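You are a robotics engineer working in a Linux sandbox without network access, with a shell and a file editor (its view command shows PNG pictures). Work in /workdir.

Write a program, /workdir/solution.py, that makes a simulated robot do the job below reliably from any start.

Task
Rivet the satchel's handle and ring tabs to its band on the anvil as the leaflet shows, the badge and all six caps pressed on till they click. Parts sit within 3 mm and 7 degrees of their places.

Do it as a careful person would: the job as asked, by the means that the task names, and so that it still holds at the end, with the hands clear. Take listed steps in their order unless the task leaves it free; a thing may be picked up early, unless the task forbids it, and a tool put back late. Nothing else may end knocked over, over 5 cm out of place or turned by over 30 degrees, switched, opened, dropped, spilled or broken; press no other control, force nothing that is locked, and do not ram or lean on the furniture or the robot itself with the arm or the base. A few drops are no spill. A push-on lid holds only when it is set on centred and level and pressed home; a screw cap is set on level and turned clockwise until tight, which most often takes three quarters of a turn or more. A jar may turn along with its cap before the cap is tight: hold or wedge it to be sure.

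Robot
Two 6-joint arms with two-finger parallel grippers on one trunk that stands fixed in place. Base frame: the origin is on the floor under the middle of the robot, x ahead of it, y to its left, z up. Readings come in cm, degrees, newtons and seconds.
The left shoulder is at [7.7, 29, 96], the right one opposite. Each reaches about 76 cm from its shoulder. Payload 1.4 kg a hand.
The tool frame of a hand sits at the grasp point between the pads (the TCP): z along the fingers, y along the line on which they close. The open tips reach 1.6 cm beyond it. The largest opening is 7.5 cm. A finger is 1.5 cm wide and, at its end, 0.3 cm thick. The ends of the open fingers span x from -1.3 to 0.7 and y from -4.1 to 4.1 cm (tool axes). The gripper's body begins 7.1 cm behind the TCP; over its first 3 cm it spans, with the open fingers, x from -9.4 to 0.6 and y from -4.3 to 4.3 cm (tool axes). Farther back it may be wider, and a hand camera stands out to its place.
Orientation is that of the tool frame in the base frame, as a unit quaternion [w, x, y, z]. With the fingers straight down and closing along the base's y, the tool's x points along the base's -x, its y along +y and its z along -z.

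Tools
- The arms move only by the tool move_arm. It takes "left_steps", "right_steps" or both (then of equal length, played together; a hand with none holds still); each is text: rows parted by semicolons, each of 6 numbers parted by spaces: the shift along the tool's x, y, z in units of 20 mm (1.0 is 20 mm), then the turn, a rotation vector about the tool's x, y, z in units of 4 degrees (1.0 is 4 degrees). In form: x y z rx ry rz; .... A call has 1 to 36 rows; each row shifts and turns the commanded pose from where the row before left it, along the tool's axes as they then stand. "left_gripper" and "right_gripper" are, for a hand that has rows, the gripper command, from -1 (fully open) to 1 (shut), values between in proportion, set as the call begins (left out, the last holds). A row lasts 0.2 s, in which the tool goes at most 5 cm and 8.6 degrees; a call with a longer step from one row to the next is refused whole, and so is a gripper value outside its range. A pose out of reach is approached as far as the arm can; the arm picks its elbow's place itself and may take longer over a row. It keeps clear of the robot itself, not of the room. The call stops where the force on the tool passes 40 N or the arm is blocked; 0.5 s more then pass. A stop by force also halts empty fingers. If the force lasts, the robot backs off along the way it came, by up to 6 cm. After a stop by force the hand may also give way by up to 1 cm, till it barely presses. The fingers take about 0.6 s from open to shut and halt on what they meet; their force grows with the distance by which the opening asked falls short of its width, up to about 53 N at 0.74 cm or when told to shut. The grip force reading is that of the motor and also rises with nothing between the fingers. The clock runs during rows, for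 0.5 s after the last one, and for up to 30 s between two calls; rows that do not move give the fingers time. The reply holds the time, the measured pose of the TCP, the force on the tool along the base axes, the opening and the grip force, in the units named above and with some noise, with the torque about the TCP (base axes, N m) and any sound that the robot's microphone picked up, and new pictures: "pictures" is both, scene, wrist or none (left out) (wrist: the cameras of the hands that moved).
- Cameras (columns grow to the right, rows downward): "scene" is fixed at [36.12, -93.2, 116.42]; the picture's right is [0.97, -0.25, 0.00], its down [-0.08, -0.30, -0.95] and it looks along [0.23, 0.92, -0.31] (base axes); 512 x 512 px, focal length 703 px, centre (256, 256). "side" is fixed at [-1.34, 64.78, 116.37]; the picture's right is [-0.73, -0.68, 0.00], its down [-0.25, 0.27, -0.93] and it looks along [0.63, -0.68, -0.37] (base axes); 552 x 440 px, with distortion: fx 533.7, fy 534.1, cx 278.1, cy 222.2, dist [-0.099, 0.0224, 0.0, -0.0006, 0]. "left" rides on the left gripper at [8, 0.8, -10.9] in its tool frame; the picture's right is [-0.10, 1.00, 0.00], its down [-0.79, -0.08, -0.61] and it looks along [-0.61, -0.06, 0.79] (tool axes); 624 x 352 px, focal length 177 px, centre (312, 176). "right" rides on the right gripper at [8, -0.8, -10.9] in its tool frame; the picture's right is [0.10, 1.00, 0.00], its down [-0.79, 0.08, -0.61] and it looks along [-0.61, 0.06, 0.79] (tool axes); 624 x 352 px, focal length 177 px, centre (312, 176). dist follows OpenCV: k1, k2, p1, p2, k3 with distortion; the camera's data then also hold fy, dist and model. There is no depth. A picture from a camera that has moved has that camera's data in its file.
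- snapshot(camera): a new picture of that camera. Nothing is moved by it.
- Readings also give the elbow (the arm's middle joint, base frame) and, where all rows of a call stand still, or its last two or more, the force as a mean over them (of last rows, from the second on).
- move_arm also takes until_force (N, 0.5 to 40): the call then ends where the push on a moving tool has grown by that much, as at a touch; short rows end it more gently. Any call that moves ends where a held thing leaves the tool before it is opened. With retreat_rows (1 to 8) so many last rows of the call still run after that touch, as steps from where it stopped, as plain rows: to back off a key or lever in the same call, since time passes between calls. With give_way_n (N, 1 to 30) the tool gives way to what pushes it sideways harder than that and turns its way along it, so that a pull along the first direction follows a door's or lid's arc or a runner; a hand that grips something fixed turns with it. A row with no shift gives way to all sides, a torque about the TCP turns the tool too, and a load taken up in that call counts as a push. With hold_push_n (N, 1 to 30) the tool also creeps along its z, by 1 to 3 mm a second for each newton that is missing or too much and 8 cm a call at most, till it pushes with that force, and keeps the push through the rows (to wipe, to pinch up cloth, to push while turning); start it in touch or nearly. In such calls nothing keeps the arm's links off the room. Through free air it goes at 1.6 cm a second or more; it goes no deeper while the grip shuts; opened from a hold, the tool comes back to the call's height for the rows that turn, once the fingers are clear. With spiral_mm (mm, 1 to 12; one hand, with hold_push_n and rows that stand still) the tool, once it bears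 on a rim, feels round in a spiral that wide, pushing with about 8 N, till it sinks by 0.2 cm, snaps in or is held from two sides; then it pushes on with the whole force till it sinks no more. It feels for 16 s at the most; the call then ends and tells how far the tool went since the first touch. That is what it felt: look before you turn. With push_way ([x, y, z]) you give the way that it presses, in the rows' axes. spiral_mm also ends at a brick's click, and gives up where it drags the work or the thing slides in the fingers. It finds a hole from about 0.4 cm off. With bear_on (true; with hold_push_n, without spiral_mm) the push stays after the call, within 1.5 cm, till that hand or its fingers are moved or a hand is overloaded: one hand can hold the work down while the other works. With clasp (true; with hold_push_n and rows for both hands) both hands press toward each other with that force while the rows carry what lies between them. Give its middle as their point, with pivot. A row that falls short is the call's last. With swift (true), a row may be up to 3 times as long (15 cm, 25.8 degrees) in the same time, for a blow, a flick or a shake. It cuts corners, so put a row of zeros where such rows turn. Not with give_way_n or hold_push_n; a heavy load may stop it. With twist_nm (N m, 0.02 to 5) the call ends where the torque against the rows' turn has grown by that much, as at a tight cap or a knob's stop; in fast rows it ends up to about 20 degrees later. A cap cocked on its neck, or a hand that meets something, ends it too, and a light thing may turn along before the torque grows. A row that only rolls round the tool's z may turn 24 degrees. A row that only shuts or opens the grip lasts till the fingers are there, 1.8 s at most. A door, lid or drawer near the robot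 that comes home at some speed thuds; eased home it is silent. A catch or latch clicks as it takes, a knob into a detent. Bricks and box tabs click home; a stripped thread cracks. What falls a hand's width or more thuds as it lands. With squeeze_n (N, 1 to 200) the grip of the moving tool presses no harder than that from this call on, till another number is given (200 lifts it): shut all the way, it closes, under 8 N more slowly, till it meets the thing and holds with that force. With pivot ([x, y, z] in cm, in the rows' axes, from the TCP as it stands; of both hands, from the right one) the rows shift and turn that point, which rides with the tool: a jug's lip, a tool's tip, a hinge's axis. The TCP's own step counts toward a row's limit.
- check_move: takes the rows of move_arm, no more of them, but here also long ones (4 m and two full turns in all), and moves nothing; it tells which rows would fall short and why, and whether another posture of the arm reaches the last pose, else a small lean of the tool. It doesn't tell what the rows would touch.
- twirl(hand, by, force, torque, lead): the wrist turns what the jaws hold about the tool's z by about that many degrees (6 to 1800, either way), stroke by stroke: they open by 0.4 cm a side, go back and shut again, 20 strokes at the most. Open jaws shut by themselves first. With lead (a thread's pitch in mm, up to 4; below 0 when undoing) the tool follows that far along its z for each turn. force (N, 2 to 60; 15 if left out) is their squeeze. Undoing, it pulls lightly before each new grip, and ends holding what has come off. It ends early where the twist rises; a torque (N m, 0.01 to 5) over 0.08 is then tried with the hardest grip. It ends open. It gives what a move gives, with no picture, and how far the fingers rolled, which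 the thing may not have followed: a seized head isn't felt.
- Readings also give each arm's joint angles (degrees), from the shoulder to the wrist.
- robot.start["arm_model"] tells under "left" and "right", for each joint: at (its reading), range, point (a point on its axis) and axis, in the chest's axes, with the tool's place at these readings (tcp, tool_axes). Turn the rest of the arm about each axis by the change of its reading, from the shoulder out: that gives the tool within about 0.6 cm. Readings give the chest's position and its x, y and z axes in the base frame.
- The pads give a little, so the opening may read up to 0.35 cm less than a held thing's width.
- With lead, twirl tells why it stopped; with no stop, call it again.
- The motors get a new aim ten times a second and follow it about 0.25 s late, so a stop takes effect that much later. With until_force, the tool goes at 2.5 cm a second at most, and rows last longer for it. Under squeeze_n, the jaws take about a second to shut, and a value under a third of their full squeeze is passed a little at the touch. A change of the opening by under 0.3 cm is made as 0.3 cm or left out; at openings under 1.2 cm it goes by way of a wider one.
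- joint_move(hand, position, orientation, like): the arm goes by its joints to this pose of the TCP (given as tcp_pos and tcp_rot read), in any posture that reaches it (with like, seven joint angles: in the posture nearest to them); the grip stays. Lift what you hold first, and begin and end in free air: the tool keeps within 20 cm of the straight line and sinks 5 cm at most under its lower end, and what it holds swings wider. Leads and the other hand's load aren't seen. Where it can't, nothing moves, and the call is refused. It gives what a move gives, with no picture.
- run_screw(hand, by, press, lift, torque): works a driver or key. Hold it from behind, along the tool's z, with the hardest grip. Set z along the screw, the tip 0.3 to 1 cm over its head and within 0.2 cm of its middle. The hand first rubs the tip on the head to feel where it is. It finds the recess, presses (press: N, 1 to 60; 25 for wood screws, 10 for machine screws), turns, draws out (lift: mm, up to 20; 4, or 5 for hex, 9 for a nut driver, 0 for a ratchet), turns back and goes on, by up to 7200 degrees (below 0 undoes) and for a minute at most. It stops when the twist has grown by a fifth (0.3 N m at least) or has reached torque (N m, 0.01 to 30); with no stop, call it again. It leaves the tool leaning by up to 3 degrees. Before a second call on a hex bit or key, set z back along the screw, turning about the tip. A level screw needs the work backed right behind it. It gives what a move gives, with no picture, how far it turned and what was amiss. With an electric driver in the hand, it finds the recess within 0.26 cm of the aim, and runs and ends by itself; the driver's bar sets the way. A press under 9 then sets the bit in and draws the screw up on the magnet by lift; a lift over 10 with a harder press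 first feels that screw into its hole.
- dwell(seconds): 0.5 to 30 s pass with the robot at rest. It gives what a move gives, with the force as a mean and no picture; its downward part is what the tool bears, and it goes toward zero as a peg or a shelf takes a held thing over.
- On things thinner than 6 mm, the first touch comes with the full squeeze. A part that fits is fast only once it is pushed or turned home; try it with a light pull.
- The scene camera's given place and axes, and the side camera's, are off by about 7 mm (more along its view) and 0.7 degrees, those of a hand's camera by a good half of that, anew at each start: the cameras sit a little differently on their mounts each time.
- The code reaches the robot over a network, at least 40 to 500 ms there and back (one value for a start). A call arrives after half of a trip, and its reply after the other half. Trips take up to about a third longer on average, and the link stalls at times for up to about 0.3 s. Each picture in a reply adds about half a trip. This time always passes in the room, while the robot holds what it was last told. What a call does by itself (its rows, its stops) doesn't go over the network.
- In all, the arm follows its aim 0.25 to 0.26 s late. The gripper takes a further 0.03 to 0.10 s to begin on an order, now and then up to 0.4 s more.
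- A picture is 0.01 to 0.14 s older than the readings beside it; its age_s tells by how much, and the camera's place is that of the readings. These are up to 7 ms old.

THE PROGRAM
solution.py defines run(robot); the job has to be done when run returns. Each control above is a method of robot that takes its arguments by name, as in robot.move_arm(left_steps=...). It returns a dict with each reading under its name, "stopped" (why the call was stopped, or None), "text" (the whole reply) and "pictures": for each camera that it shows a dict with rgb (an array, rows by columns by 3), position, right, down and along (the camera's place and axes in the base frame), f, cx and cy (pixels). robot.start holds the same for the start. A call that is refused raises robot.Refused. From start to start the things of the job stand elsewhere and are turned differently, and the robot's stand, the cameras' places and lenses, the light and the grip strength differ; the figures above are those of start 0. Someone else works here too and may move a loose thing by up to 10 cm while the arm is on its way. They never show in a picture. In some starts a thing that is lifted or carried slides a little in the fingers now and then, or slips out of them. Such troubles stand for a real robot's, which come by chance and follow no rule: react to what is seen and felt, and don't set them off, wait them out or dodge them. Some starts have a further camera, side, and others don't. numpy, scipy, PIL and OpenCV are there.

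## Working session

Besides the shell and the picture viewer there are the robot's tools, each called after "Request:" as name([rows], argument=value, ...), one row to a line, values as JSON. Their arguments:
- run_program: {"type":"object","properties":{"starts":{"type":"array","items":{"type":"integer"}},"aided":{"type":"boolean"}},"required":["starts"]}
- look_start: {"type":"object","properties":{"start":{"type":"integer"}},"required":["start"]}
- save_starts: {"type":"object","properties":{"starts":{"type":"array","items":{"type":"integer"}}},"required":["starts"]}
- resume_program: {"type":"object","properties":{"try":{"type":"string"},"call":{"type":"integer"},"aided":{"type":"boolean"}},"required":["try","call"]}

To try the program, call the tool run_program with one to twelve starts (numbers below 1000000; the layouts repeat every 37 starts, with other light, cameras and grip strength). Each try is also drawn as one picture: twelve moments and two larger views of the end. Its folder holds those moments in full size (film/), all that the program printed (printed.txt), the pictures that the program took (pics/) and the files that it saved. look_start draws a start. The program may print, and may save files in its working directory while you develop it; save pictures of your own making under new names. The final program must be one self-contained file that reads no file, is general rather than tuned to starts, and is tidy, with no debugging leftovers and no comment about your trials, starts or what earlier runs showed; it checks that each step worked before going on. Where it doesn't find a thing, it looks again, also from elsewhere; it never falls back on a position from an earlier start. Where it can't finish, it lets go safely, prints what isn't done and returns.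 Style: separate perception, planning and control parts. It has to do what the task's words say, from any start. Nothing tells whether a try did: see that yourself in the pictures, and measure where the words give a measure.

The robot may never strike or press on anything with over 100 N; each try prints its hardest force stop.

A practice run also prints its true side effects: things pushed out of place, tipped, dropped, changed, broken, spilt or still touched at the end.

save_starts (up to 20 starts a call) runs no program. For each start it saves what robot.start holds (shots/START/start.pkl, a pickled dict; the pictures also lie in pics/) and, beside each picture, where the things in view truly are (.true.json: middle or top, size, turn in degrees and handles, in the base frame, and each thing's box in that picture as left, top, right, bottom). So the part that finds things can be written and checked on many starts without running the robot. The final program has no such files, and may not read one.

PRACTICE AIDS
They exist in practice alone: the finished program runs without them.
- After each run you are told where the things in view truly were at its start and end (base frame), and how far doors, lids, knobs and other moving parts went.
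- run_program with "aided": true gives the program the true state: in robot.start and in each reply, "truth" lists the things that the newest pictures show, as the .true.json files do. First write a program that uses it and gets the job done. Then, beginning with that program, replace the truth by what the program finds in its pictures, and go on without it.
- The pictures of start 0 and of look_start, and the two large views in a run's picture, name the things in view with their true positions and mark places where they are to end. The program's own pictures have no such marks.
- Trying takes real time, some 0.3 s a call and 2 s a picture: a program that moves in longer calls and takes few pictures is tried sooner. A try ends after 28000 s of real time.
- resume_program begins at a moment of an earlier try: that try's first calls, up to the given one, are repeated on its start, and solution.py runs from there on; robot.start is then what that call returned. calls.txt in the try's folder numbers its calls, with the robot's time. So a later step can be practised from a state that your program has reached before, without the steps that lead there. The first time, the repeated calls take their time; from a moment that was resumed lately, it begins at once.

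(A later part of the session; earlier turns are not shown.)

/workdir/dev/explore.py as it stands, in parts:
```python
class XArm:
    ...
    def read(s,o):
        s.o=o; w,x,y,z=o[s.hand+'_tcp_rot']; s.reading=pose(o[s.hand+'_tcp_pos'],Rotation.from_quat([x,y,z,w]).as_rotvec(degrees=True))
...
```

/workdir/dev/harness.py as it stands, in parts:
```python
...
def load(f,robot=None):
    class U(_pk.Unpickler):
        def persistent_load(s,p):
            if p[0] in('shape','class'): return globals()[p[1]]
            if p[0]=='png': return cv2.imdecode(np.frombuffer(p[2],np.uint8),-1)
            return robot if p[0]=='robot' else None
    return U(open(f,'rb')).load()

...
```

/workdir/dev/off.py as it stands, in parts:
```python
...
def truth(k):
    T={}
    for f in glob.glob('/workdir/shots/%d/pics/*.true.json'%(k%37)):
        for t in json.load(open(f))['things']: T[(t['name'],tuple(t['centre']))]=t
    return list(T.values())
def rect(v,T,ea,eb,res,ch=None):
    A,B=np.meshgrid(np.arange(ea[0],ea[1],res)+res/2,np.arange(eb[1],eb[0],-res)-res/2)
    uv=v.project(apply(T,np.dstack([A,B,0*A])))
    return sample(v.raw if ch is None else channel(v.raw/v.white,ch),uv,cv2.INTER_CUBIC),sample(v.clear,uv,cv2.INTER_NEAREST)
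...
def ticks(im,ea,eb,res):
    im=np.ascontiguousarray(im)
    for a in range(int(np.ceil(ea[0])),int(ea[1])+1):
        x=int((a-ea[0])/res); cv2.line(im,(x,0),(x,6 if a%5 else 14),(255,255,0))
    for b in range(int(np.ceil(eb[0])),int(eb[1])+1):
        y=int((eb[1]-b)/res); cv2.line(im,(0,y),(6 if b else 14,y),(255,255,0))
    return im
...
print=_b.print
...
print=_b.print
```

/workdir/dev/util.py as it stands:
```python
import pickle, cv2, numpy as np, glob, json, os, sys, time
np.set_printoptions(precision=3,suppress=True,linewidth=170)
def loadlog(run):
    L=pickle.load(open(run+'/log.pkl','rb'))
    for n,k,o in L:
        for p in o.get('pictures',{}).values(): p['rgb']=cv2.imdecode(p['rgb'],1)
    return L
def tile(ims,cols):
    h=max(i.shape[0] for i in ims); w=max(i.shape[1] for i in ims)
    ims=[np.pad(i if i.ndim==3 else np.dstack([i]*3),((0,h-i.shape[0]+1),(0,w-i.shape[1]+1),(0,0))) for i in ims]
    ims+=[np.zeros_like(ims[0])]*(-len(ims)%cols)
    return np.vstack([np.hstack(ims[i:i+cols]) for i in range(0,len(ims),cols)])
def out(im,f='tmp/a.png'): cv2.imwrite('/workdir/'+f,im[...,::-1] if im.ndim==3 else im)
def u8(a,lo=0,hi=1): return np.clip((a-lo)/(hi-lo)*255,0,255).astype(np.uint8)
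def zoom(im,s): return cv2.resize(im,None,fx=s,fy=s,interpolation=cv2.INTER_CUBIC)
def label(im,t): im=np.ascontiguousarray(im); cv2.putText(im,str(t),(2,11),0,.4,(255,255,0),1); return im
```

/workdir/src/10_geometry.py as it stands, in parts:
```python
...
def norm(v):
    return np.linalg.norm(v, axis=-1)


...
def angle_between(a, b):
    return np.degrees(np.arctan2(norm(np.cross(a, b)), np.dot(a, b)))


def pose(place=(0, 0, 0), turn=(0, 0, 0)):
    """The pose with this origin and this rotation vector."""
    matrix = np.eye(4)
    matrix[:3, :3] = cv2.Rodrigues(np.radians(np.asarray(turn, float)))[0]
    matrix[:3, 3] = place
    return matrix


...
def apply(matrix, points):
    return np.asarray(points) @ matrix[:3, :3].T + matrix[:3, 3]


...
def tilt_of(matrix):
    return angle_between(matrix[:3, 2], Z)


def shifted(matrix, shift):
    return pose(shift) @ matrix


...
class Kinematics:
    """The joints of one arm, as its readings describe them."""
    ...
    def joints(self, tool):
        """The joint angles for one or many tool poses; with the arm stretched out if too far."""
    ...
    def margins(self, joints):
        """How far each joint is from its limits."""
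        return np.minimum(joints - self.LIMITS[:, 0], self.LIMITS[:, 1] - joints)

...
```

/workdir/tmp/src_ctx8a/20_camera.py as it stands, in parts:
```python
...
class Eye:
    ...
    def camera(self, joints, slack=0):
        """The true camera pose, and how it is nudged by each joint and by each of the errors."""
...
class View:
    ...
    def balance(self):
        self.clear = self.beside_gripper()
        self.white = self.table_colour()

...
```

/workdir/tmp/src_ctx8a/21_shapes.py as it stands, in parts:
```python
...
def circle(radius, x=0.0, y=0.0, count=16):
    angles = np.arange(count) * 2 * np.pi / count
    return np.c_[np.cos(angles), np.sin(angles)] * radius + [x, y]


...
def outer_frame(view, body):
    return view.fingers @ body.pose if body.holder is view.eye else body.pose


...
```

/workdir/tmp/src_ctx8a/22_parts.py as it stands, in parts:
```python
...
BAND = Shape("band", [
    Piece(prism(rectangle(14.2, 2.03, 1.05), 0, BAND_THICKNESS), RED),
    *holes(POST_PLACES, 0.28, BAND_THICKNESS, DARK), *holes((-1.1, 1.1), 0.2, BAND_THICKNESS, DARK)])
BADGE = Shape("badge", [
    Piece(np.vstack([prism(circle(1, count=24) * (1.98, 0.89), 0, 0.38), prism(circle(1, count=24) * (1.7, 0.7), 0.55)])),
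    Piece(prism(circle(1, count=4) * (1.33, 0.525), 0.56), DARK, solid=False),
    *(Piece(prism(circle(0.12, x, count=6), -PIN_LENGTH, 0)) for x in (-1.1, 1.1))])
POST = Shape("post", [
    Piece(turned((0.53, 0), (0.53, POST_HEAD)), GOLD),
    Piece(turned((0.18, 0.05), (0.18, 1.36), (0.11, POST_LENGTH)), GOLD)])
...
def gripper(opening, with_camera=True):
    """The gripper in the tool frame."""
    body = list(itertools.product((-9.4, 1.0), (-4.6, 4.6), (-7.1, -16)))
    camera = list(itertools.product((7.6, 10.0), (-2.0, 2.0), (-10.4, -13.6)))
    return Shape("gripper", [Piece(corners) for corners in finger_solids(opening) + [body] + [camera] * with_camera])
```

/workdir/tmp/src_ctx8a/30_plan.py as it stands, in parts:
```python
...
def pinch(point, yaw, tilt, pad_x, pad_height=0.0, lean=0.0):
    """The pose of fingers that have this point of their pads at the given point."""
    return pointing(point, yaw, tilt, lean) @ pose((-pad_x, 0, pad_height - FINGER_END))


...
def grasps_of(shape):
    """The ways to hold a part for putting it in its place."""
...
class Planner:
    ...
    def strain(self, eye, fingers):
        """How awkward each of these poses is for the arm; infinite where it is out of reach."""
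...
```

View /workdir/tmp/a.png

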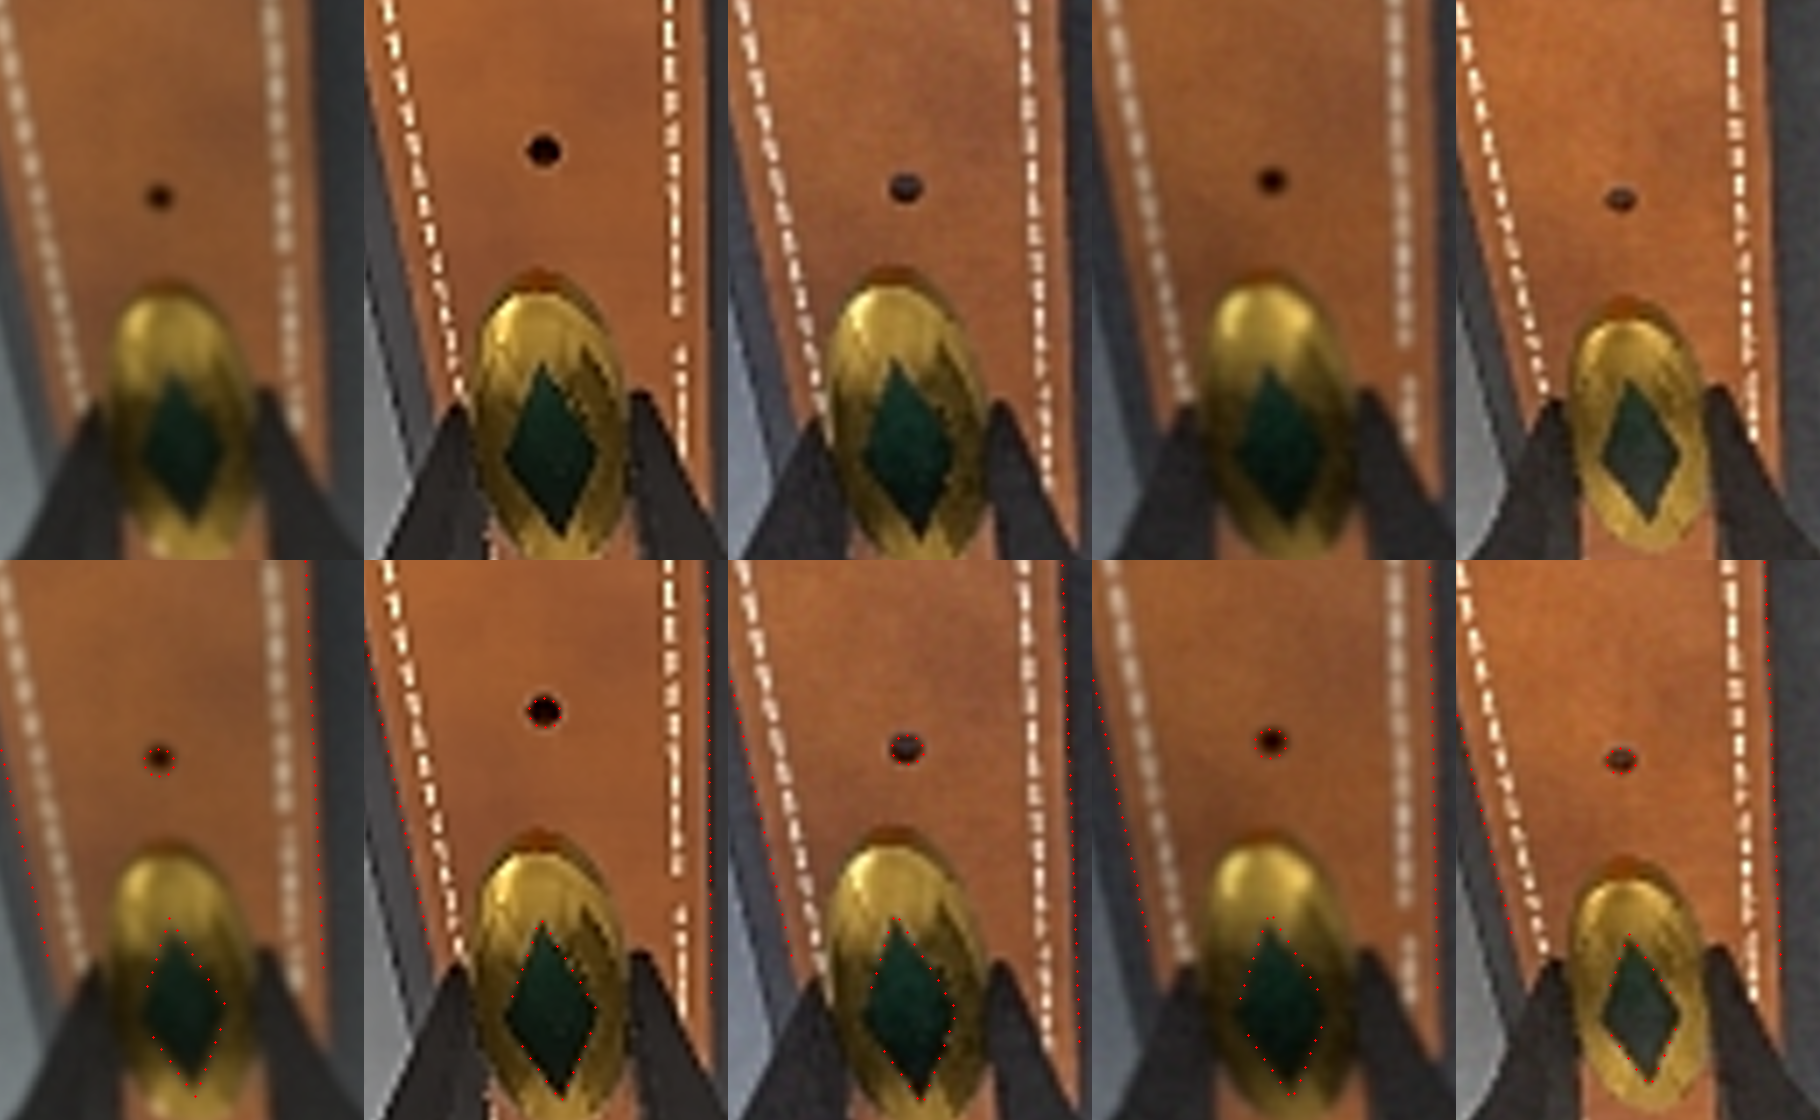

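```bash
cd /workdir && awk '/PLAN.*badge/{f=1} f{print; n++} n>22{exit}' runs/040_start5/dev.txt | cut -c1-200; echo; awk '/PLAN.*badge/{f=1} f{print; n++} n>30{exit}' runs/040_start0/dev.txt | cut -c1-200 | tail -n +6; echo; awk '/PLAN.*badge/{f=1} f{print; n++} n>14{exit}' runs/040_start4/dev.txt | cut -c1-200 | tail -n +6; grep -A9 "^## 33[234] " runs/040_start4/log.txt | grep -v "^left\|chest" | cut -c1-150
```

```text
PLAN badge at 0.0 cm from  badge [46.9 -1.  75.4]->[56.8  3.8 77.2] left cost 6.5 tilt 35->35 az 9->-0 at [ 0.  -0.3  0.5]
 seen q 0.94 [ 0.01 -0.01  0.   -0.   -0.   -0.07] [0.94] None
 at grasp q 0.94 err [ 0.02 -0.04 -0.03  0.11 -0.02 -0.15] [-0.02  0.07  0.15]
 shut w 3.83 of 3.92 []
  in hand [1.0] [-0.02 -0.   -0.02 -0.01 -0.15  0.03] w 3.83 None
  in hand [0.97] [ 0.   -0.   -0.01  0.02 -0.16 -0.02] w 3.83 None
  in hand [0.97] [ 0.01  0.   -0.01  0.02 -0.19 -0.02] w 3.83 None
  in hand [0.97] [ 0.   -0.   -0.01 -0.01 -0.17  0.03] w 3.83 None
   dab [0.06 0.02 0.06] [-1.1  0.6  3.5] j [-0.12  0.22 -0.4   0.39 -0.39 -0.12]
   levelled [ 0.07 -0.   -0.03] None
   dab [ 0.32  0.16 -0.  ] [ 0.3 -0.4  3.7] j [-0.35  0.24 -0.36 -0.23 -0.18 -0.01]
   dab [0.06 0.13 0.02] [-1.2  0.9  3.2] j [-0.19 -0.07  0.1  -0.05 -0.14  0.07]
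   dab [0.12 0.08 0.  ] [ 0.4 -0.2  3.6] j [-0.15 -0.2   0.54 -0.75 -0.06  0.03]
   dab [ 0.02 -0.04  0.03] [-1.5  1.1  3.6] j [-0.01  0.07 -0.21  0.13 -0.11  0.  ]
   dab [0.16 0.03 0.02] [-0.2 -0.3  4.7] j [-0.11 -0.15  0.44 -0.81 -0.03 -0.09]
   dab [-0.12 -0.08  0.02] [-1.2  0.6  3.5] j [ 0.09 -0.34  0.67 -0.46 -0.11  0.08]
   dab [-0.08 -0.15  0.02] [-0.2 -0.2  4.1] j [ 0.15 -0.3   0.63 -0.63 -0.09 -0.02]
   dab [-0.02  0.01  0.02] [-0.5 -0.1  3.6] j [ 0.   -0.32  0.68 -0.62 -0.02 -0.04]
  in hand [0.97] [-0.03 -0.   -0.04 -0.02 -0.51  0.04] w 3.85 None
  in hand [0.97] [ 0.01 -0.   -0.02  0.   -0.46  0.01] w 3.83 None
   dab [-0.71  0.7  -0.4 ] [-0.8  0.2  5.7] j [-0.03 -0.21  1.06  1.09 -0.35 -0.4 ]
   levelled [-0.43  0.03  0.21] None
   dab [ 0.29  0.24 -0.05] [ 0.4 -0.1  5.8] j [-0.4   0.97 -1.99  1.48 -0.23 -0.16]

  in hand [0.94, 1.0, 1.0, 0.94] [-0.08  0.    0.1  -0.   -0.11  0.03] w 1.67 None
  in hand [0.94, 0.94, 1.0, 0.94] [-0.19  0.01  0.28  0.02 -0.24  0.03] w 1.67 None
  in hand [1.0] [ 0.01  0.01 -0.01  0.03 -0.19  0.02] w 1.67 None
   dab [-0.06  0.21  0.54] [ 0.6 -0.3  0.2] j [ 0.05 -0.69  0.44 -0.11 -0.36 -0.03] stopped in row 11 (right hand): the force on the tool passed its limit at 40 N (the readings are from after the stop
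   levelled [-0.03  0.6  -0.25] None
   dab [-0.12  0.03 -0.7 ] [ 0.2 -0.2  3.4] j [ 0.1   0.94 -0.29 -0.15  0.08 -0.  ]
  DABS badge right 1
   press 20 [-0.04  0.07 -0.  ] [ 0.16 -0.63  4.09] []
   press 25 [0.01 0.06 0.01] [-0.97 -0.75  3.93] []
   press 29 [-0.03 -0.02 -0.02] [-1.01 -0.76  3.08] []
   press 33 [-0.06  0.11  0.05] [-1.  -0.8  0.3] ['stopped in row 12 (right hand): the arm was blocked; the commanded pose is now the measured one']
  SNAPHELD badge False 33 tilt 34 r 53 w 1.66 [-0.06  0.11  0.05  0.59  0.22 -0.16]
  in hand [1.0] [-0.25  0.01 -0.13  0.05 -0.31  0.05] w 1.66 None
  in hand [1.0] [-0.02  0.   -0.04  0.03 -0.47  0.05] w 1.66 None
   dab [-0.51 -0.21 -0.49] [1.3 0.2 2.7] j [ 0.22  0.55  0.05  0.94  0.51 -0.01]
   levelled [ 0.04 -0.54  0.25] None
   dab [ 0.29  0.18 -0.  ] [-0.4 -0.1  2.5] j [ 0.04  0.89 -1.7   0.67  0.    0.04]
   dab [ 0.09  0.   -0.01] [ 0.3 -0.   3.1] j [ 0.01  0.23 -0.45  0.22  0.14 -0.13]
   dab [ 0.05  0.09 -0.02] [1.3 0.1 2.9] j [ 0.09 -0.05  0.19 -0.38  0.06 -0.1 ]
   dab [ 0.11 -0.02 -0.03] [-0.1 -0.5  3. ] j [ 0.02  0.28 -0.53  0.29  0.21 -0.37]
   dab [ 0.12  0.02 -0.03] [-1.4 -0.9  2. ] j [ 0.03 -0.14  0.36 -0.68  0.24  0.36]
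   dab [-0.02  0.1  -0.03] [0.8 0.4 3.3] j [ 0.11 -0.03  0.16 -0.24 -0.01 -0.09]
   dab [ 0.03 -0.06 -0.04] [0.8 0.2 2.5] j [-0.04 -0.2   0.48 -0.46  0.11  0.02]
   dab [-0.01  0.09 -0.01] [1.2 0.3 2.9] j [ 0.1  -0.36  0.81 -0.81  0.03 -0.08]
  in hand [1.0] [ 0.21 -0.01  0.08 -0.06 -0.38 -0.03] w 1.66 None
  in hand [1.0] [ 0.02 -0.   -0.01 -0.02 -0.29 -0.02] w 1.66 None

  in hand [1.0] [-0.    0.    0.   -0.01 -0.03 -0.01] w 1.68 None
  in hand [1.0] [-0.    0.    0.   -0.01 -0.03 -0.01] w 1.68 None
  in hand [1.0] [-0.    0.    0.   -0.01 -0.03 -0.01] w 1.68 None
   dab [-0.04  0.   -0.03] [1.4 0.5 3.8] j [ 0.09 -0.22  0.6  -0.5   0.24  0.37]
   levelled [ 0.   -0.03  0.03] None
   dab [-0.14  0.49 -0.03] [-1.4 -0.6  3.6] j [ 0.62  0.28 -0.45  0.06  0.14  0.38]
   dab [ 0.28 -0.04 -0.52] [1.5 0.5 2.8] j [ 0.03  0.32  0.68 -1.64  0.62 -0.02]
  DABS badge right 2
   press 20 [-0.02 -0.05 -0.02] [0.65 0.03 2.93] []
   press 25 [-0.15 -0.16 -0.01] [-1.23 -0.7   1.18] []
## 332 move_arm {} 
time_s: 1105.0
--
## 333 move_arm {} 
time_s: 1109.0
--
## 334 move_arm {'squeeze_n': 200} 
time_s: 1112.4
```

```bash
cd /workdir && grep -i "stop\|hardest" runs/040_start*/printed.txt | cut -c1-200; for s in 0 1 4 5 13 2 8; do echo == $s; grep -B3 -A0 "passed its limit" runs/040_start$s/log.txt | cut -c1-250 | grep -v "^left\|^right\|chest"; done; grep -h "stops so" runs/040_start0/log.txt | uniq -c | head; grep -A26 "^## 402 " runs/040_start0/log.txt | cut -c1-200
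```

```text
== 0
stops so far: 1, the hardest at 40 N
stopped in row 11 (right hand): the force on the tool passed its limit at 40 N (the readings are from after the stop); the commanded pose is now the measured one
== 1
stops so far: 1, the hardest at 40 N
stopped in row 2 (left hand): the force on the tool passed its limit at 40 N (the readings are from after the stop); the commanded pose is now the measured one
== 4
== 5
stops so far: 1, the hardest at 40 N
stopped in row 12 (left hand): the force on the tool passed its limit at 40 N (the readings are from after the stop); the commanded pose is now the measured one
--
stops so far: 2, the hardest at 41 N
stopped in row 14 (left hand): the force on the tool passed its limit at 41 N (the readings are from after the stop); the commanded pose is now the measured one
== 13
stops so far: 1, the hardest at 40 N
stopped in row 14 (left hand): the force on the tool passed its limit at 40 N (the readings are from after the stop); the commanded pose is now the measured one
--
stops so far: 2, the hardest at 40 N
stopped in row 10 (left hand): the force on the tool passed its limit at 40 N (the readings are from after the stop); the commanded pose is now the measured one
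== 2
== 8
      5 stops so far: 1, the hardest at 40 N
     37 stops so far: 2, the hardest at 40 N
    127 stops so far: 3, the hardest at 40 N
     84 stops so far: 4, the hardest at 40 N
     17 stops so far: 5, the hardest at 40 N
    152 stops so far: 6, the hardest at 40 N
## 402 move_arm {'pictures': 'wrist'} 
time_s: 1334.7
left_tcp_pos: [24.23, 43.06, 97.78]
left_tcp_rot: [0.018, -0.15, 0.988, 0.017]
left_ft_force: [-0.1, 0.6, -0.1]
left_ft_torque: [-0.01, 0.02, -0.03]
left_grip_width: 5.11
left_grasp_force: 0.1
left_joint angles: [-32.0, -3.7, 0.0, 108.4, 72.7, 90.9, -14.8]
left_elbow: [6.29, 30.2, 122.31]
right_tcp_pos: [52.23, -1.54, 79.78]
right_tcp_rot: [0.217, -0.663, 0.677, 0.235]
right_ft_force: [0.6, -0.3, 0.2]
right_ft_torque: [0.01, -0.01, 0.01]
right_grip_width: 1.67
right_grasp_force: 26.1
right_joint angles: [25.2, 60.4, 0.0, 57.9, 44.9, 56.3, -58.5]
right_elbow: [28.6, -19.4, 109.08]
right joints allow a turn about the tool's z of: [180.0, -60.0]
chest position: [-0.02, 0.0, 96.01]
chest axes: [[1.0, 0.0, 0.0], [0.0, 1.0, 0.0], [0.0, 0.0, 1.0]]
stops so far: 1, the hardest at 40 N
stopped in row 11 (right hand): the force on the tool passed its limit at 40 N (the readings are from after the stop); the commanded pose is now the measured one
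## 403 move_arm {} 
time_s: 1339.4
left_tcp_pos: [24.22, 43.06, 97.78]
left_tcp_rot: [0.018, -0.15, 0.988, 0.017]
```

```bash
cd /workdir && grep "^40[123]\b" runs/040_start0/calls.txt | cut -c1-700; head -c 600 runs/040_start0/calls.txt; for s in 0 1 5 13; do echo; echo == $s; awk '/^## /{n=$2} /^stopped/{print n, $0}' runs/040_start$s/log.txt | cut -c1-110; done; grep -n -B3 -A3 "passed its limit" runs/040_start13/dev.txt | cut -c1-150
```

```text
401 1331.8 s move_arm
402 1334.7 s move_arm
403 1339.4 s move_arm
1 4.1 s move_arm
2 8.5 s move_arm
3 12.2 s move_arm
4 15.4 s move_arm
5 19.7 s move_arm
6 23.6 s move_arm
7 28.5 s move_arm
8 32.8 s move_arm
9 37.6 s move_arm
10 41.7 s move_arm
11 45.6 s move_arm
12 48.9 s move_arm
13 53.0 s move_arm
14 56.7 s move_arm
15 60.0 s move_arm
16 64.3 s move_arm
17 68.1 s move_arm
18 73.0 s move_arm
19 77.3 s move_arm
20 82.3 s move_arm
21 86.4 s move_arm
22 90.3 s move_arm
23 114.6 s check_move
24 121.2 s move_arm
25 121.7 s check_move
26 129.7 s move_arm
27 130.2 s check_move
28 135.9 s move_arm
29 136.5 s check_move
30 141.7 s move_arm
31 142.1 s check_move
32 
== 0
402 stopped in row 11 (right hand): the force on the tool passed its limit at 40 N (the readings are from afte
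407 stopped in row 12 (right hand): the arm was blocked; the commanded pose is now the measured one
444 stopped in row 12 (right hand): the arm was blocked (hand on something outside); the commanded pose is now
573 stopped in row 11 (right hand): the arm was blocked (hand on something outside); the commanded pose is now
659 stopped in row 12 (right hand): the arm was blocked; the commanded pose is now the measured one
676 stopped in row 12 (right hand): the arm was blocked; the commanded pose is now the measured one

== 1
375 stopped in row 2 (left hand): the force on the tool passed its limit at 40 N (the readings are from after 

== 5
400 stopped in row 12 (left hand): the force on the tool passed its limit at 40 N (the readings are from after
439 stopped in row 14 (left hand): the force on the tool passed its limit at 41 N (the readings are from after

== 13
354 stopped in row 14 (left hand): the force on the tool passed its limit at 40 N (the readings are from after
364 stopped in row 10 (left hand): the force on the tool passed its limit at 40 N (the readings are from after
219-   levelled [0.   0.01 0.01] None
220-   dab [0.25 0.13 0.02] [0.9 0.2 3.1] j [-0.36  0.29 -0.57  0.32 -0.1  -0.04]
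221-   dab [0.22 0.01 0.02] [-0.7  0.2  1.8] j [-0.18  0.05 -0.11 -0.28 -0.01  0.02]
222:   dab [-0.05  0.06  0.12] [-0.3 -0.7  0.3] j [-0.02 -0.26  0.19  0.01  0.08  0.46] stopped in row 14 (left hand): the force on the tool passed it
223-   dab [ 0.06 -0.21 -0.02] [-0.   0.5  3. ] j [ 0.14 -0.03  0.15 -0.53 -0.14 -0.23]
224-   dab [ 0.21  0.06 -0.03] [ 0.9 -0.4  3.8] j [-0.17 -0.1   0.29 -0.6   0.06 -0.42]
225-   dab [ 0.   -0.09 -0.04] [0.1 0.4 4.6] j [ 0.12  0.14 -0.15 -0.01  0.06 -0.01]
--
227-   dab [ 0.03  0.01 -0.01] [-0.8  1.1  2.9] j [-0.02 -0.08  0.19 -0.22  0.01 -0.18]
228-  in hand [1.0] [-0.01  0.    0.01 -0.    0.13  0.02] w 1.67 None
229-  in hand [1.0] [-0.   -0.    0.01 -0.01  0.06  0.02] w 1.67 None
230:   dab [ 1.14 -0.2   1.41] [-1.5 -0.3  0.6] j [-0.06 -1.65  0.01 -0.93  0.78 -0.41] stopped in row 10 (left hand): the force on the tool passed it
231-   levelled [-0.   -0.49 -0.43] None
232-   dab [-1.4   0.66 -1.24] [-0.7  0.4  2.9] j [ 0.08  0.53  2.1  -0.16 -0.39  0.55]
233-  DABS badge left 25
```

```bash
cd /workdir && cat > tmp/a4.py <<'EOF'
exec(open('/workdir/dev/off.py').read())
import sys
rows=[]
for s in map(int,sys.argv[1:]):
  k=0; R=[]
  for f in sorted(glob.glob('/workdir/runs/040_start%d/v/*.pkl'%s)):
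    if int(f[-8:-4])<230: continue
    S=load(f); v=S['v']; B=S['held']
    if not B or B.shape is not BADGE: continue
    band=[x for x in S['sc'].placed if x.shape is BAND][0]
    P=outer_frame(v,B); d=P[:3,3]-band.place
    if norm(d[:2])>2: continue
    v.balance(); F=shifted(band.pose,.3*Z)
    im,cl=rect(v,F,(-10,10),(-2.4,2.4),0.025); im=ticks(im,(-10,10),(-2.4,2.4),0.025)
    for x in (-1.1,1.1,-7.5,7.5): cv2.circle(im,(int((x+10)/.025),96),8,(0,255,255))
    R.append(im); k+=1
    g=rect(v,F,(-7,7),(-2.4,2.4),0.02,'grey')[0]
    A=np.arange(-7,7,.02)+.01; Bb=np.arange(2.4,-2.4,-.02)-.01
    side=np.sign((v.camera[:3,3]-band.place)@F[:3,0])
    o=[]
    for y in (-1.62,1.62):
        m=(A*side>1.0)&(A*side<5); blk=g[abs(Bb-y)<.3][:,m]; prof=blk.mean(1); w=np.maximum(prof-prof.min()-.5*np.ptp(prof),0); yy=w@Bb[abs(Bb-y)<.3]/w.sum()
        line=g[abs(Bb-yy)<.08][:,m].mean(0); line=(line-np.polyval(np.polyfit(A[m],line,2),A[m]))*np.hanning(m.sum())
        if k==1: 
            fs=np.arange(1.2,4,.005); pw=[abs(line@np.exp(2j*np.pi*f*A[m])) for f in fs]; f0=fs[np.argmax(pw)]
        ph=np.angle(line@np.exp(2j*np.pi*2.0*0+2j*np.pi*(f0 if k==1 else F0[y>0])*A[m]))
        if k==1:
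            if y<0: F0={}
            F0[y>0]=f0
        o+=[yy,ph/2/np.pi/F0[y>0],F0[y>0]]
    print(s,f[-8:-4],d,np.array(o).round(3))
    if k==3: break
  rows.append(np.vstack(R))
cv2.imwrite('/workdir/tmp/a.png',np.hstack(rows[:2])[...,::-1])
EOF
python3 tmp/a4.py 1 2 3 8 9 13
```

```text
1 0353 [ 0.18 -0.18  3.43] [-1.57 -0.14  2.37  1.63  0.05  2.38]
1 0356 [-0.05  0.51  1.31] [-1.59 -0.1   2.37  1.6   0.11  2.38]
1 0358 [-0.17  0.57  0.46] [-1.61 -0.11  2.37  1.58  0.09  2.38]
2 0384 [-0.13 -0.48  3.68] [-1.6  -0.1   2.37  1.59  0.08  2.39]
2 0387 [-0.05  0.56  1.27] [-1.61 -0.1   2.37  1.58  0.06  2.39]
2 0389 [-0.14  0.62  0.44] [-1.6  -0.12  2.37  1.59  0.06  2.39]
3 0340 [-0.09 -0.11  3.66] [-1.61 -0.12  2.38  1.58  0.1   2.38]
3 0343 [-0.1   0.47  1.14] [-1.61 -0.12  2.38  1.58  0.08  2.38]
3 0345 [0.03 0.54 0.44] [-1.61 -0.12  2.38  1.58  0.07  2.38]
8 0316 [-0.04 -0.23  3.45] [-1.56 -0.12  2.37  1.63  0.11  2.38]
8 0319 [-0.1   0.48  1.19] [-1.59 -0.12  2.37  1.6   0.09  2.38]
8 0321 [-0.08  0.66  0.46] [-1.6  -0.13  2.37  1.59  0.09  2.38]
9 0265 [ 0.03 -0.17  3.34] [-1.59 -0.1   2.37  1.6   0.12  2.38]
9 0268 [0.05 0.47 1.32] [-1.6  -0.09  2.37  1.59  0.11  2.38]
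9 0270 [0.1  0.65 0.56] [-1.6  -0.1   2.37  1.59  0.1   2.38]
13 0306 [ 0.01 -0.12  3.67] [-1.6  -0.11  2.39  1.59  0.12  2.38]
13 0309 [-0.08  0.45  1.38] [-1.6  -0.1   2.39  1.59  0.11  2.38]
13 0311 [-0.03  0.5   0.5 ] [-1.59 -0.11  2.39  1.59  0.11  2.38]
```

View /workdir/tmp/a.png

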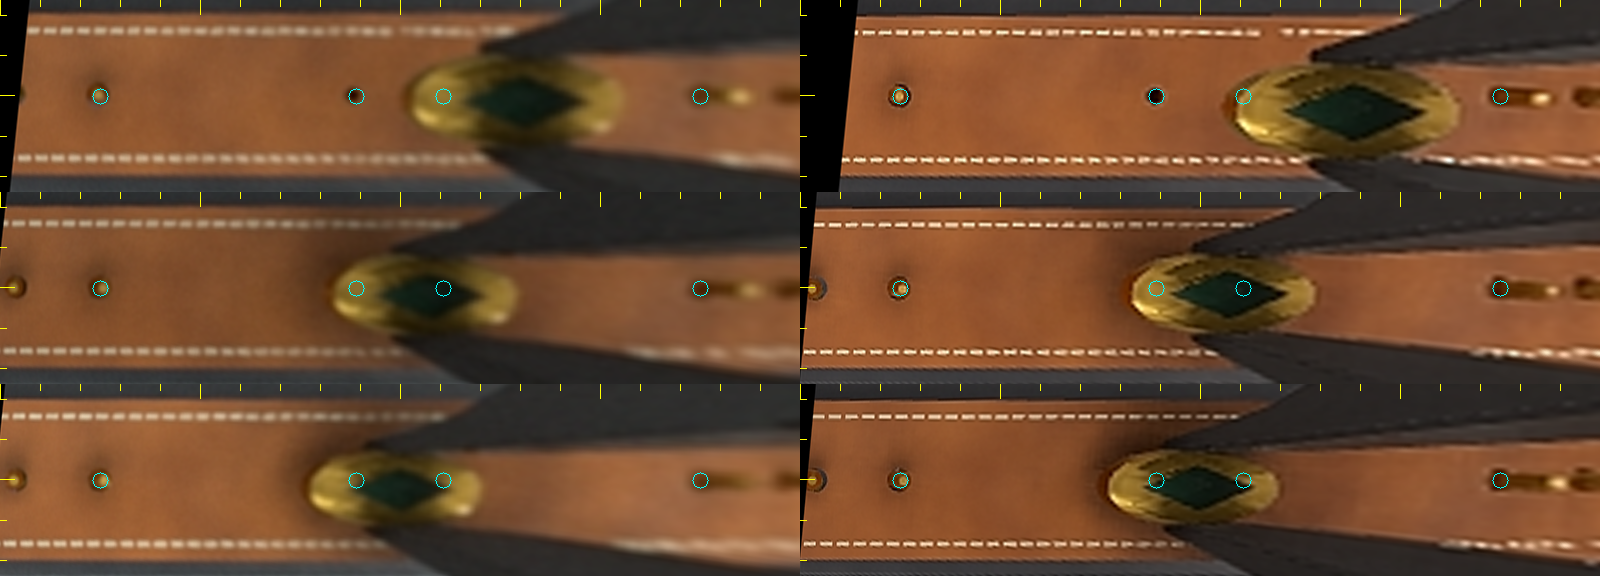

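```bash
cd /workdir && cat > tmp/a5.py <<'EOF'
exec(open('/workdir/dev/off.py').read())
import pickle
for k in range(37):
    T=truth(k); o=[]
    for t in T:
        if any(m in t['name'] for m in ('rivet post','rivet cap','handle','ring tab','strip','band','badge','anvil')):
            c=np.array(t['centre']); r=min(norm(c[:2]-(6,30)),norm(c[:2]-(6,-30)))
            if 'anvil' in t['name']: o.insert(0,'A(%.0f,%.0f)y%d'%(*c[:2],t['yaw']))
            elif r>64 or (c[0]<33 and abs(c[1])<12) or c[0]<26: o.append('%s(%.0f,%.0f,r%.0f%s)'%(t['name'].split()[-1],*c[:2],r,' t%d'%t['tilt'] if t['tilt']>5 else ''))
    print(k,len(T),*o)
EOF
python3 tmp/a5.py; cat > tmp/a6.py <<'EOF'
exec(open('/workdir/dev/off.py').read())
J=load('/workdir/runs/040_start31/end.pkl')['job']; P=J.planner; sc=J.scene
for b in sc.loose:
    if b.shape is POST:
        print(b.place,tilt_of(b.pose))
        G=grasps_of(POST); H=np.array([g.fingers for g in G])
        for e in P.eyes:
            F=b.pose@H; j=e.kinematics.joints(shifted(F,-e.errors[16:]))-e.errors[:6]; k=e.kinematics.margins(j).min(1).argmax()
            print(e.hand,e.errors[:6],e.errors[16:],j[k],angle_between(F[k][:3,2],-Z),np.isfinite(P.strain(e,F)).sum())
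EOF
python3 tmp/a6.py; grep -n "refused" runs/040_start31/dev.txt | head -5
```

```text
0 16 handle(70,3,r69)
1 16 post(29,-4,r35) post(30,-8,r32) cap(25,2,r34) cap(26,-19,r23)
2 16 tab(30,2,r37)
3 16 tab(28,-10,r30)
4 16 post(32,-9,r33)
5 16 handle(71,5,r70) tab(63,0,r64)
6 16 post(29,6,r33) cap(27,-0,r36)
7 16 handle(64,0,r65)
8 16 post(26,23,r21) post(25,18,r22) post(29,3,r36) cap(26,9,r29)
9 16
10 16 post(25,-28,r19)
11 16 post(28,3,r35) tab(69,8,r67)
12 16 post(64,2,r64)
13 16 post(31,-10,r32) tab(27,10,r29) cap(27,-6,r32) cap(30,-4,r36)
14 16
15 16 post(28,-3,r35)
16 16 post(23,1,r34) post(21,-10,r25) tab(31,9,r32) tab(21,13,r22) cap(19,-5,r28)
17 16 post(28,8,r31) tab(31,-8,r33)
18 16 post(24,-27,r18) tab(33,5,r37) tab(26,-8,r30)
19 16 badge(27,-4,r34)
20 16 post(28,8,r31) cap(32,-4,r37) cap(32,-7,r34)
21 16 post(31,-8,r33) post(28,-12,r29) tab(66,-2,r66) cap(68,-11,r65)
22 16 post(30,-2,r37) post(31,-7,r34)
23 16 tab(26,-11,r27) cap(28,-6,r33) cap(24,-17,r23)
24 16 post(30,4,r36) tab(21,19,r18) cap(21,-1,r33)
25 16 strip(71,25,r65) post(65,-2,r65) post(71,-9,r69)
26 16 post(30,-10,r32) post(30,2,r37) cap(27,-1,r36)
27 16 handle(73,-7,r71)
28 16 handle(67,-2,r67)
29 16 post(30,-6,r34) tab(30,4,r35)
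30 16 post(25,8,r29) post(26,-7,r30) cap(29,-7,r33) cap(30,5,r34) cap(24,-18,r22)
31 16 post(69,-4,r68) handle(71,10,r68) tab(64,-1,r65) tab(66,7,r64)
32 16 post(70,-1,r70) tab(68,9,r65)
33 16 post(22,7,r28) post(28,-8,r31) tab(29,7,r32) cap(29,1,r37) cap(26,-5,r32)
34 16 post(24,-23,r20) post(20,-17,r19) cap(22,-8,r27) cap(31,-9,r33) cap(21,-30,r15) cap(30,1,r38)
35 16 cap(29,-6,r34)
36 16 post(26,4,r33) tab(26,-6,r31) cap(25,-20,r22)
[68.09 -3.69 73.91] 5.588762463025906e-10
right [ 0.31 -0.4  -0.13  2.3   1.05  1.64] [-0.37 -0.22  0.19] [21.57 83.15 28.53 21.84 83.22 -7.4 ] 45.000000000480426 0
left [ 0.3  -0.85  0.31  1.52  1.02  0.3 ] [-0.38  0.2  -0.02] [25.51 88.52 13.45 86.08 84.65 25.18] 9.999999999726729 0
```

```bash
cd /workdir && cat > tmp/a7.py <<'EOF'
exec(open('/workdir/dev/off.py').read())
K=Kinematics('right',[0,0,96])
for z in (74.3,75,78):
  for tilt,roll in ((40,0),(45,0),(50,0),(55,0),(30,180),(45,45),(45,90),(55,90),(60,90),(55,45)):
    o=[]
    for lim in (30,22,16):
        r=55
        while True:
            F=pinch((6+r,-30,z),0,tilt,0.35)@pose(turn=roll*Z)
            j=K.joints(F)
            if j[2]<lim: break
            r+=.1
        o.append(r)
    low=apply(F,gripper(2.0).outermost); print(z,tilt,roll,np.round(o,1),j.round(),'lowest body %.2f'%(low[gripper(2.0).outermost[:,2]<-3,2].min()-74))
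EOF
python3 tmp/a7.py; grep -A25 "RELAY\|TROUBLE" runs/040_start16/dev.txt | grep "RELAY\|TROUBLE\|refused\|EXAM\|TRAVEL\|STOCK\|LOST\|shut\|seen" | cut -c1-260 | head -50
```

```text
74.3 40 0 [66.  66.4 66.5] [ 0. 89. 14. 37. 90.  0.] lowest body 3.29
74.3 45 0 [67.9 68.3 68.4] [ 0. 90. 14. 31. 90.  0.] lowest body 1.96
74.3 50 0 [69.7 70.1 70.2] [ 0. 92. 14. 24. 90.  0.] lowest body 0.62
74.3 55 0 [71.3 71.7 71.8] [ 0. 93. 14. 17. 90.  0.] lowest body -0.72
74.3 30 180 [69.5 69.8 70. ] [  0.  92.  14.  45.  90. 180.] lowest body 0.80
74.3 45 45 [68.7 69.1 69.2] [-3. 91. 15. 30. 88. 43.] lowest body 3.03
74.3 45 90 [70.8 71.1 71.3] [-4. 94. 14. 28. 87. 87.] lowest body 2.46
74.3 55 90 [73.3 73.7 73.9] [-4. 97. 14. 14. 87. 88.] lowest body 1.37
74.3 60 90 [74.3 74.7 74.8] [ -4. 100.  14.   7.  86.  88.] lowest body 0.82
74.3 55 45 [71.9 72.3 72.4] [-3. 95. 14. 17. 88. 43.] lowest body 0.52
75 40 0 [66.  66.3 66.5] [ 0. 88. 14. 38. 90.  0.] lowest body 3.99
75 45 0 [67.9 68.3 68.4] [ 0. 89. 14. 32. 90.  0.] lowest body 2.66
75 50 0 [69.7 70.1 70.2] [ 0. 91. 14. 25. 90.  0.] lowest body 1.32
75 55 0 [71.4 71.8 71.9] [ 0. 93. 14. 19. 90.  0.] lowest body -0.02
75 30 180 [69.5 69.9 70. ] [  0.  91.  14.  45.  90. 180.] lowest body 1.50
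75 45 45 [68.7 69.1 69.3] [-3. 90. 14. 31. 88. 43.] lowest body 3.73
75 45 90 [70.8 71.2 71.3] [-4. 93. 14. 28. 87. 87.] lowest body 3.16
75 55 90 [73.4 73.8 73.9] [-4. 97. 14. 15. 87. 88.] lowest body 2.07
75 60 90 [74.4 74.8 74.9] [-4. 99. 14.  8. 86. 88.] lowest body 1.52
75 55 45 [72.  72.3 72.5] [-3. 94. 14. 17. 88. 43.] lowest body 1.22
78 40 0 [65.8 66.2 66.3] [ 0. 85. 14. 41. 90.  0.] lowest body 6.99
78 45 0 [67.8 68.2 68.3] [ 0. 86. 14. 35. 90.  0.] lowest body 5.66
78 50 0 [69.7 70.1 70.2] [ 0. 88. 14. 29. 90.  0.] lowest body 4.32
78 55 0 [71.4 71.8 71.9] [ 0. 89. 14. 22. 90.  0.] lowest body 2.98
78 30 180 [69.4 69.8 69.9] [  0.  87.  14.  48.  90. 180.] lowest body 4.50
78 45 45 [68.7 69.1 69.2] [-3. 87. 14. 34. 88. 43.] lowest body 6.73
78 45 90 [70.9 71.2 71.4] [-4. 90. 14. 32. 87. 87.] lowest body 6.16
78 55 90 [73.7 74.1 74.2] [-4. 93. 14. 18. 87. 88.] lowest body 5.07
78 60 90 [74.8 75.2 75.3] [-4. 95. 14. 11. 86. 88.] lowest body 4.52
78 55 45 [72.1 72.5 72.6] [-3. 91. 14. 21. 88. 43.] lowest body 4.22
TROUBLE a post is not where it should be call 71
STOCK band(29.5,29.2,76.0) strip(30.8,35.7,76.0) handle(48.5,5.1,74.0) badge(29.2,1.9,75.5) ring tab(29.6,9.1,74.0) ring tab(19.9,13.1,74.0) cap(34.9,1.0,74.8) cap(39.3,9.5,74.8) cap(27.2,-7.8,74.0) cap(18.3,-5.6,74.0) post(27.7,13.4,74.0) cap(54.9,9.5,73.9) p
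 seen q 1.00 [-0.07 -0.01 -0.   -0.    0.    0.  ] [1.0] T [23.0, 0.8, 74.8] y46 t0
 shut w 0.31 of 0.36 []
TROUBLE a post is not where it should be call 198
  refused right right hand would fall short: row 12, 13, 14 (row 12: the arm would meet the robot's body; short by 0.8 cm and 8.0 degrees; no clear posture reaches th
  refused right right hand would fall short: row 9, 10, 11, 12, 13, 14 (row 9: the arm would meet the robot's body; short by 0.9 cm and 13.0 degrees; no clear posture
TRAVEL ["stopped in row 23 (right hand): the arm was blocked (arm near the robot's body); the commanded pose is now the measured one"]
TROUBLE the right arm was stopped on its way call 203
 seen q 0.92 [-0.03  0.06  0.   -0.    0.   -0.  ] [0.92] T [35.5, -4.7, 75.6] y-19 t0
 shut w 0.31 of 0.36 []
STOCK band(29.6,29.5,76.1) strip(31.0,36.5,76.1) handle(48.6,5.1,74.0) badge(29.1,2.1,75.4) ring tab(29.6,9.2,74.1) ring tab(19.8,13.4,74.1) cap(34.9,1.0,74.8) cap(39.3,9.5,74.8) cap(27.2,-7.8,74.0) cap(18.3,-5.6,74.0) cap(54.9,9.5,73.9) cap(49.0,-23.4,74.0) p
RELAY cap [34.9  1.  74.8]->[24.8  7.7 74. ] right cost 5.7 tilt 45->45 az -0->120 at [0.2 0.  0.6] tilt 0 -> 0
 seen q 1.00 [ 0.2   0.09  0.01 -0.   -0.   -0.  ] [1.0] T [35.7, 1.3, 75.3] y90 t0
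 shut w 0.00 of 1.14 []
TROUBLE a cap is not where it should be call 296
STOCK band(29.6,29.5,76.1) strip(31.0,36.5,76.1) handle(48.6,5.1,74.0) badge(29.2,1.9,75.5) ring tab(29.6,9.2,74.1) ring tab(20.0,13.1,74.1) cap(39.3,9.5,74.8) cap(27.2,-7.8,74.0) cap(18.3,-5.6,74.0) cap(54.9,9.5,73.9) cap(49.0,-23.4,74.0) cap(34.2,0.9,75.4 t9
EXAMINED cap [34.2  0.9 75.4] t90 0.00 -> cap [34.4  1.5 75.5] t90 0.51 T [35.7, 1.3, 75.3] y90 t0
RELAY cap [39.3  9.5 74.8]->[30.7 -4.3 74. ] left cost 1.2 tilt 5->5 az 15->0 at [0.3 0.1 0.2] tilt 0 -> 0
 seen q 1.00 [-0.03 -0.    0.   -0.   -0.   -0.  ] [1.0] T [40.0, 9.8, 75.3] y88 t0
 shut w 1.12 of 1.14 []
EXAMINED cap [30.6 -4.3 74. ] t0 0.00 -> cap [30.7 -4.3 74. ] t0 0.98 T [31.6, -4.0, 74.5] y73 t0
TROUBLE no hand gets at a cap call 347
TROUBLE no hand gets at a cap call 361
TROUBLE no hand gets at a cap call 376
TROUBLE no hand gets at a cap call 391
TROUBLE no hand gets at a cap call 406
TROUBLE no hand gets at a cap call 421
```

```bash
cd /workdir && grep -A6 "RELAY cap \[34.9" runs/040_start16/dev.txt | cut -c1-200; grep "^ANVIL" runs/040_start16/dev.txt | head -1;  awk '/^## /{n=$2} /^stopped|out of reach/{print n, $0}' runs/040_start16/log.txt | cut -c1-220; grep -B12 "post is not where" runs/040_start16/dev.txt | grep -v "cand\|rivets\|gone" | cut -c1-200;  grep -B8 "post is not where" runs/040_start31/dev.txt  | cut -c1-200
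```

```text
RELAY cap [34.9  1.  74.8]->[24.8  7.7 74. ] right cost 5.7 tilt 45->45 az -0->120 at [0.2 0.  0.6] tilt 0 -> 0
  gold 0.97 cap [35.1  1.1 74.8] t0 0.97
 seen q 1.00 [ 0.2   0.09  0.01 -0.   -0.   -0.  ] [1.0] T [35.7, 1.3, 75.3] y90 t0
 at grasp q 0.95 err [-0.01 -0.61  1.12 -3.02 -1.85 -0.33] [-21.56 -10.75  31.81]
 shut w 0.00 of 1.14 []
TROUBLE a cap is not where it should be call 296
gone []
ANVIL [36.75  3.64 74.  ] 89.5 call 68 cpu 52 mem ['147028', '139468']
203 stopped in row 23 (right hand): the arm was blocked (arm near the robot's body); the commanded pose is now the measured one
294 stopped in row 3 (right hand): the force on the tool passed its limit at 40 N (the readings are from after the stop); the commanded pose is now the measured one
  refused left left hand would fall short: row 12, 13, 14 (row 12: the arm would meet the robot's body; short by 0.3 cm and 3.0 degrees; no clear posture reaches the
  refused left left hand would fall short: row 12, 13, 14 (row 12: the arm would meet the robot's body; short by 0.3 cm and 3.0 degrees; no clear posture reaches the
  refused left left hand would fall short: row 14 (row 14: the arm would meet the robot's body; short by 0.7 cm and 0.0 degrees; no clear posture reaches the last po
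  refused left left hand would fall short: row 14 (row 14: the arm would meet the robot's body; short by 1.0 cm and 0.0 degrees; no clear posture reaches the last po
  refused right right hand would fall short: row 12, 13, 14 (row 12: the arm would meet the robot's body; short by 0.3 cm and 1.0 degrees; no clear posture reaches th
ANVIL [36.75  3.64 74.  ] 89.5 call 68 cpu 52 mem ['147028', '139468']
STOCK band(29.5,29.1,76.0) strip(30.7,35.7,76.0) handle(48.6,5.1,74.0) badge(29.1,1.9,75.5) ring tab(29.6,9.2,74.0) ring tab(19.9,13.1,74.0) cap(34.9,1.0,74.8) cap(39.3,9.5,74.8) cap(27.2,-7.8,74.0) c
PLAN post at 12.1 cm from  post [42.1  8.3 74. ]->[36.9 15.7 76.4] left cost 0.1 tilt 5->5 az -60->14 at [ 0.2 -0.3  0.7]
  gold 0.00 post [42.7  8.6 74. ] t0 0.00
 seen q 0.00 [0. 0. 0. 0. 0. 0.] [0.0, 0.0, 0.0, 0.0] T [46.5, 4.0, 74.8] y-172 t0
TROUBLE a post is not where it should be call 71
--
  in hand [1.0] [-0.01  0.01  0.    0.07 -0.56 -0.  ] w 0.31 T-est [0.82 0.37 0.1 ] t1/0
   dab [ 0.    0.03 -0.05] [-0.9 -0.4  3. ] j [-0.03 -0.04  0.32 -0.43  0.06  0.1 ]
   levelled [-0.03 -0.01  0.04] T-est [0.85 0.38 0.05] t1/0
   dab [-0.16  0.22 -0.  ] [-0.5 -0.3  4.1] j [ 0.38 -0.06  0.11 -0.1  -0.05  0.12]
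   dab [ 0.03  0.13 -0.03] [-0.8 -0.4  3.9] j [ 0.12 -0.04  0.13 -0.39 -0.07 -0.25]
   dab [-0.08  0.04 -0.21] [-0.1  0.1  2.6] j [ 0.05 -0.02  0.58 -0.76 -0.12  0.02]
  DABS post right 3
PLAN post at -9.6 cm from  post [ 20.4 -10.1  74. ]->[36.7 -6.  76.4] right cost 0.2 tilt 5->5 az 60->89 at [0.1 0.2 0.7]
  gold 0.91 post [ 20.2 -10.2  74. ] t0 0.91
 seen q 1.00 [-0.16 -0.03 -0.    0.    0.    0.  ] [1.0] T [21.4, -9.8, 74.8] y-69 t0
 at grasp q 1.00 err [-0.01  0.09 -0.05  0.06  0.16  0.02] [ 0.05 -0.55  0.59]
 shut w 0.98 of 0.36 []
TROUBLE a post is not where it should be call 198
gone []
rivets [('post', array([40. , -5.8, 74. ]), 0, 0.71)]
ANVIL [56.4   9.18 74.  ] 90.0 call 132 cpu 293 mem ['180244', '180244']
STOCK band(57.2,28.7,75.9) handle(70.3,10.2,73.9) badge(46.7,5.6,75.4) ring tab(65.2,7.1,74.0) ring tab(63.0,-1.7,73.9) cap(50.9,7.9,75.0 t179) cap(45.8,-1.9,74.0) cap(48.0,-10.5,75.2) cap(49.4,-3.5,7
EXAMINED cap [50.9  7.9 75. ] t179 0.00 -> cap [51.  8. 75.] t179 1.09 T [52.1, 7.7, 74.5] y43 t180
PLAN post at 12.1 cm from  post [40.5 18.6 74. ]->[56.4 21.3 76.4] left cost 0.4 tilt 20->20 az -90->-15 at [-0.  -0.3  0.9]
  gold 0.00 post [40.9 18.3 74. ] t0 0.00
 seen q 0.00 [0. 0. 0. 0. 0. 0.] [0.0, 0.0, 0.0, 0.0] T [46.7, 13.8, 74.8] y84 t0
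TROUBLE a post is not where it should be call 141
```

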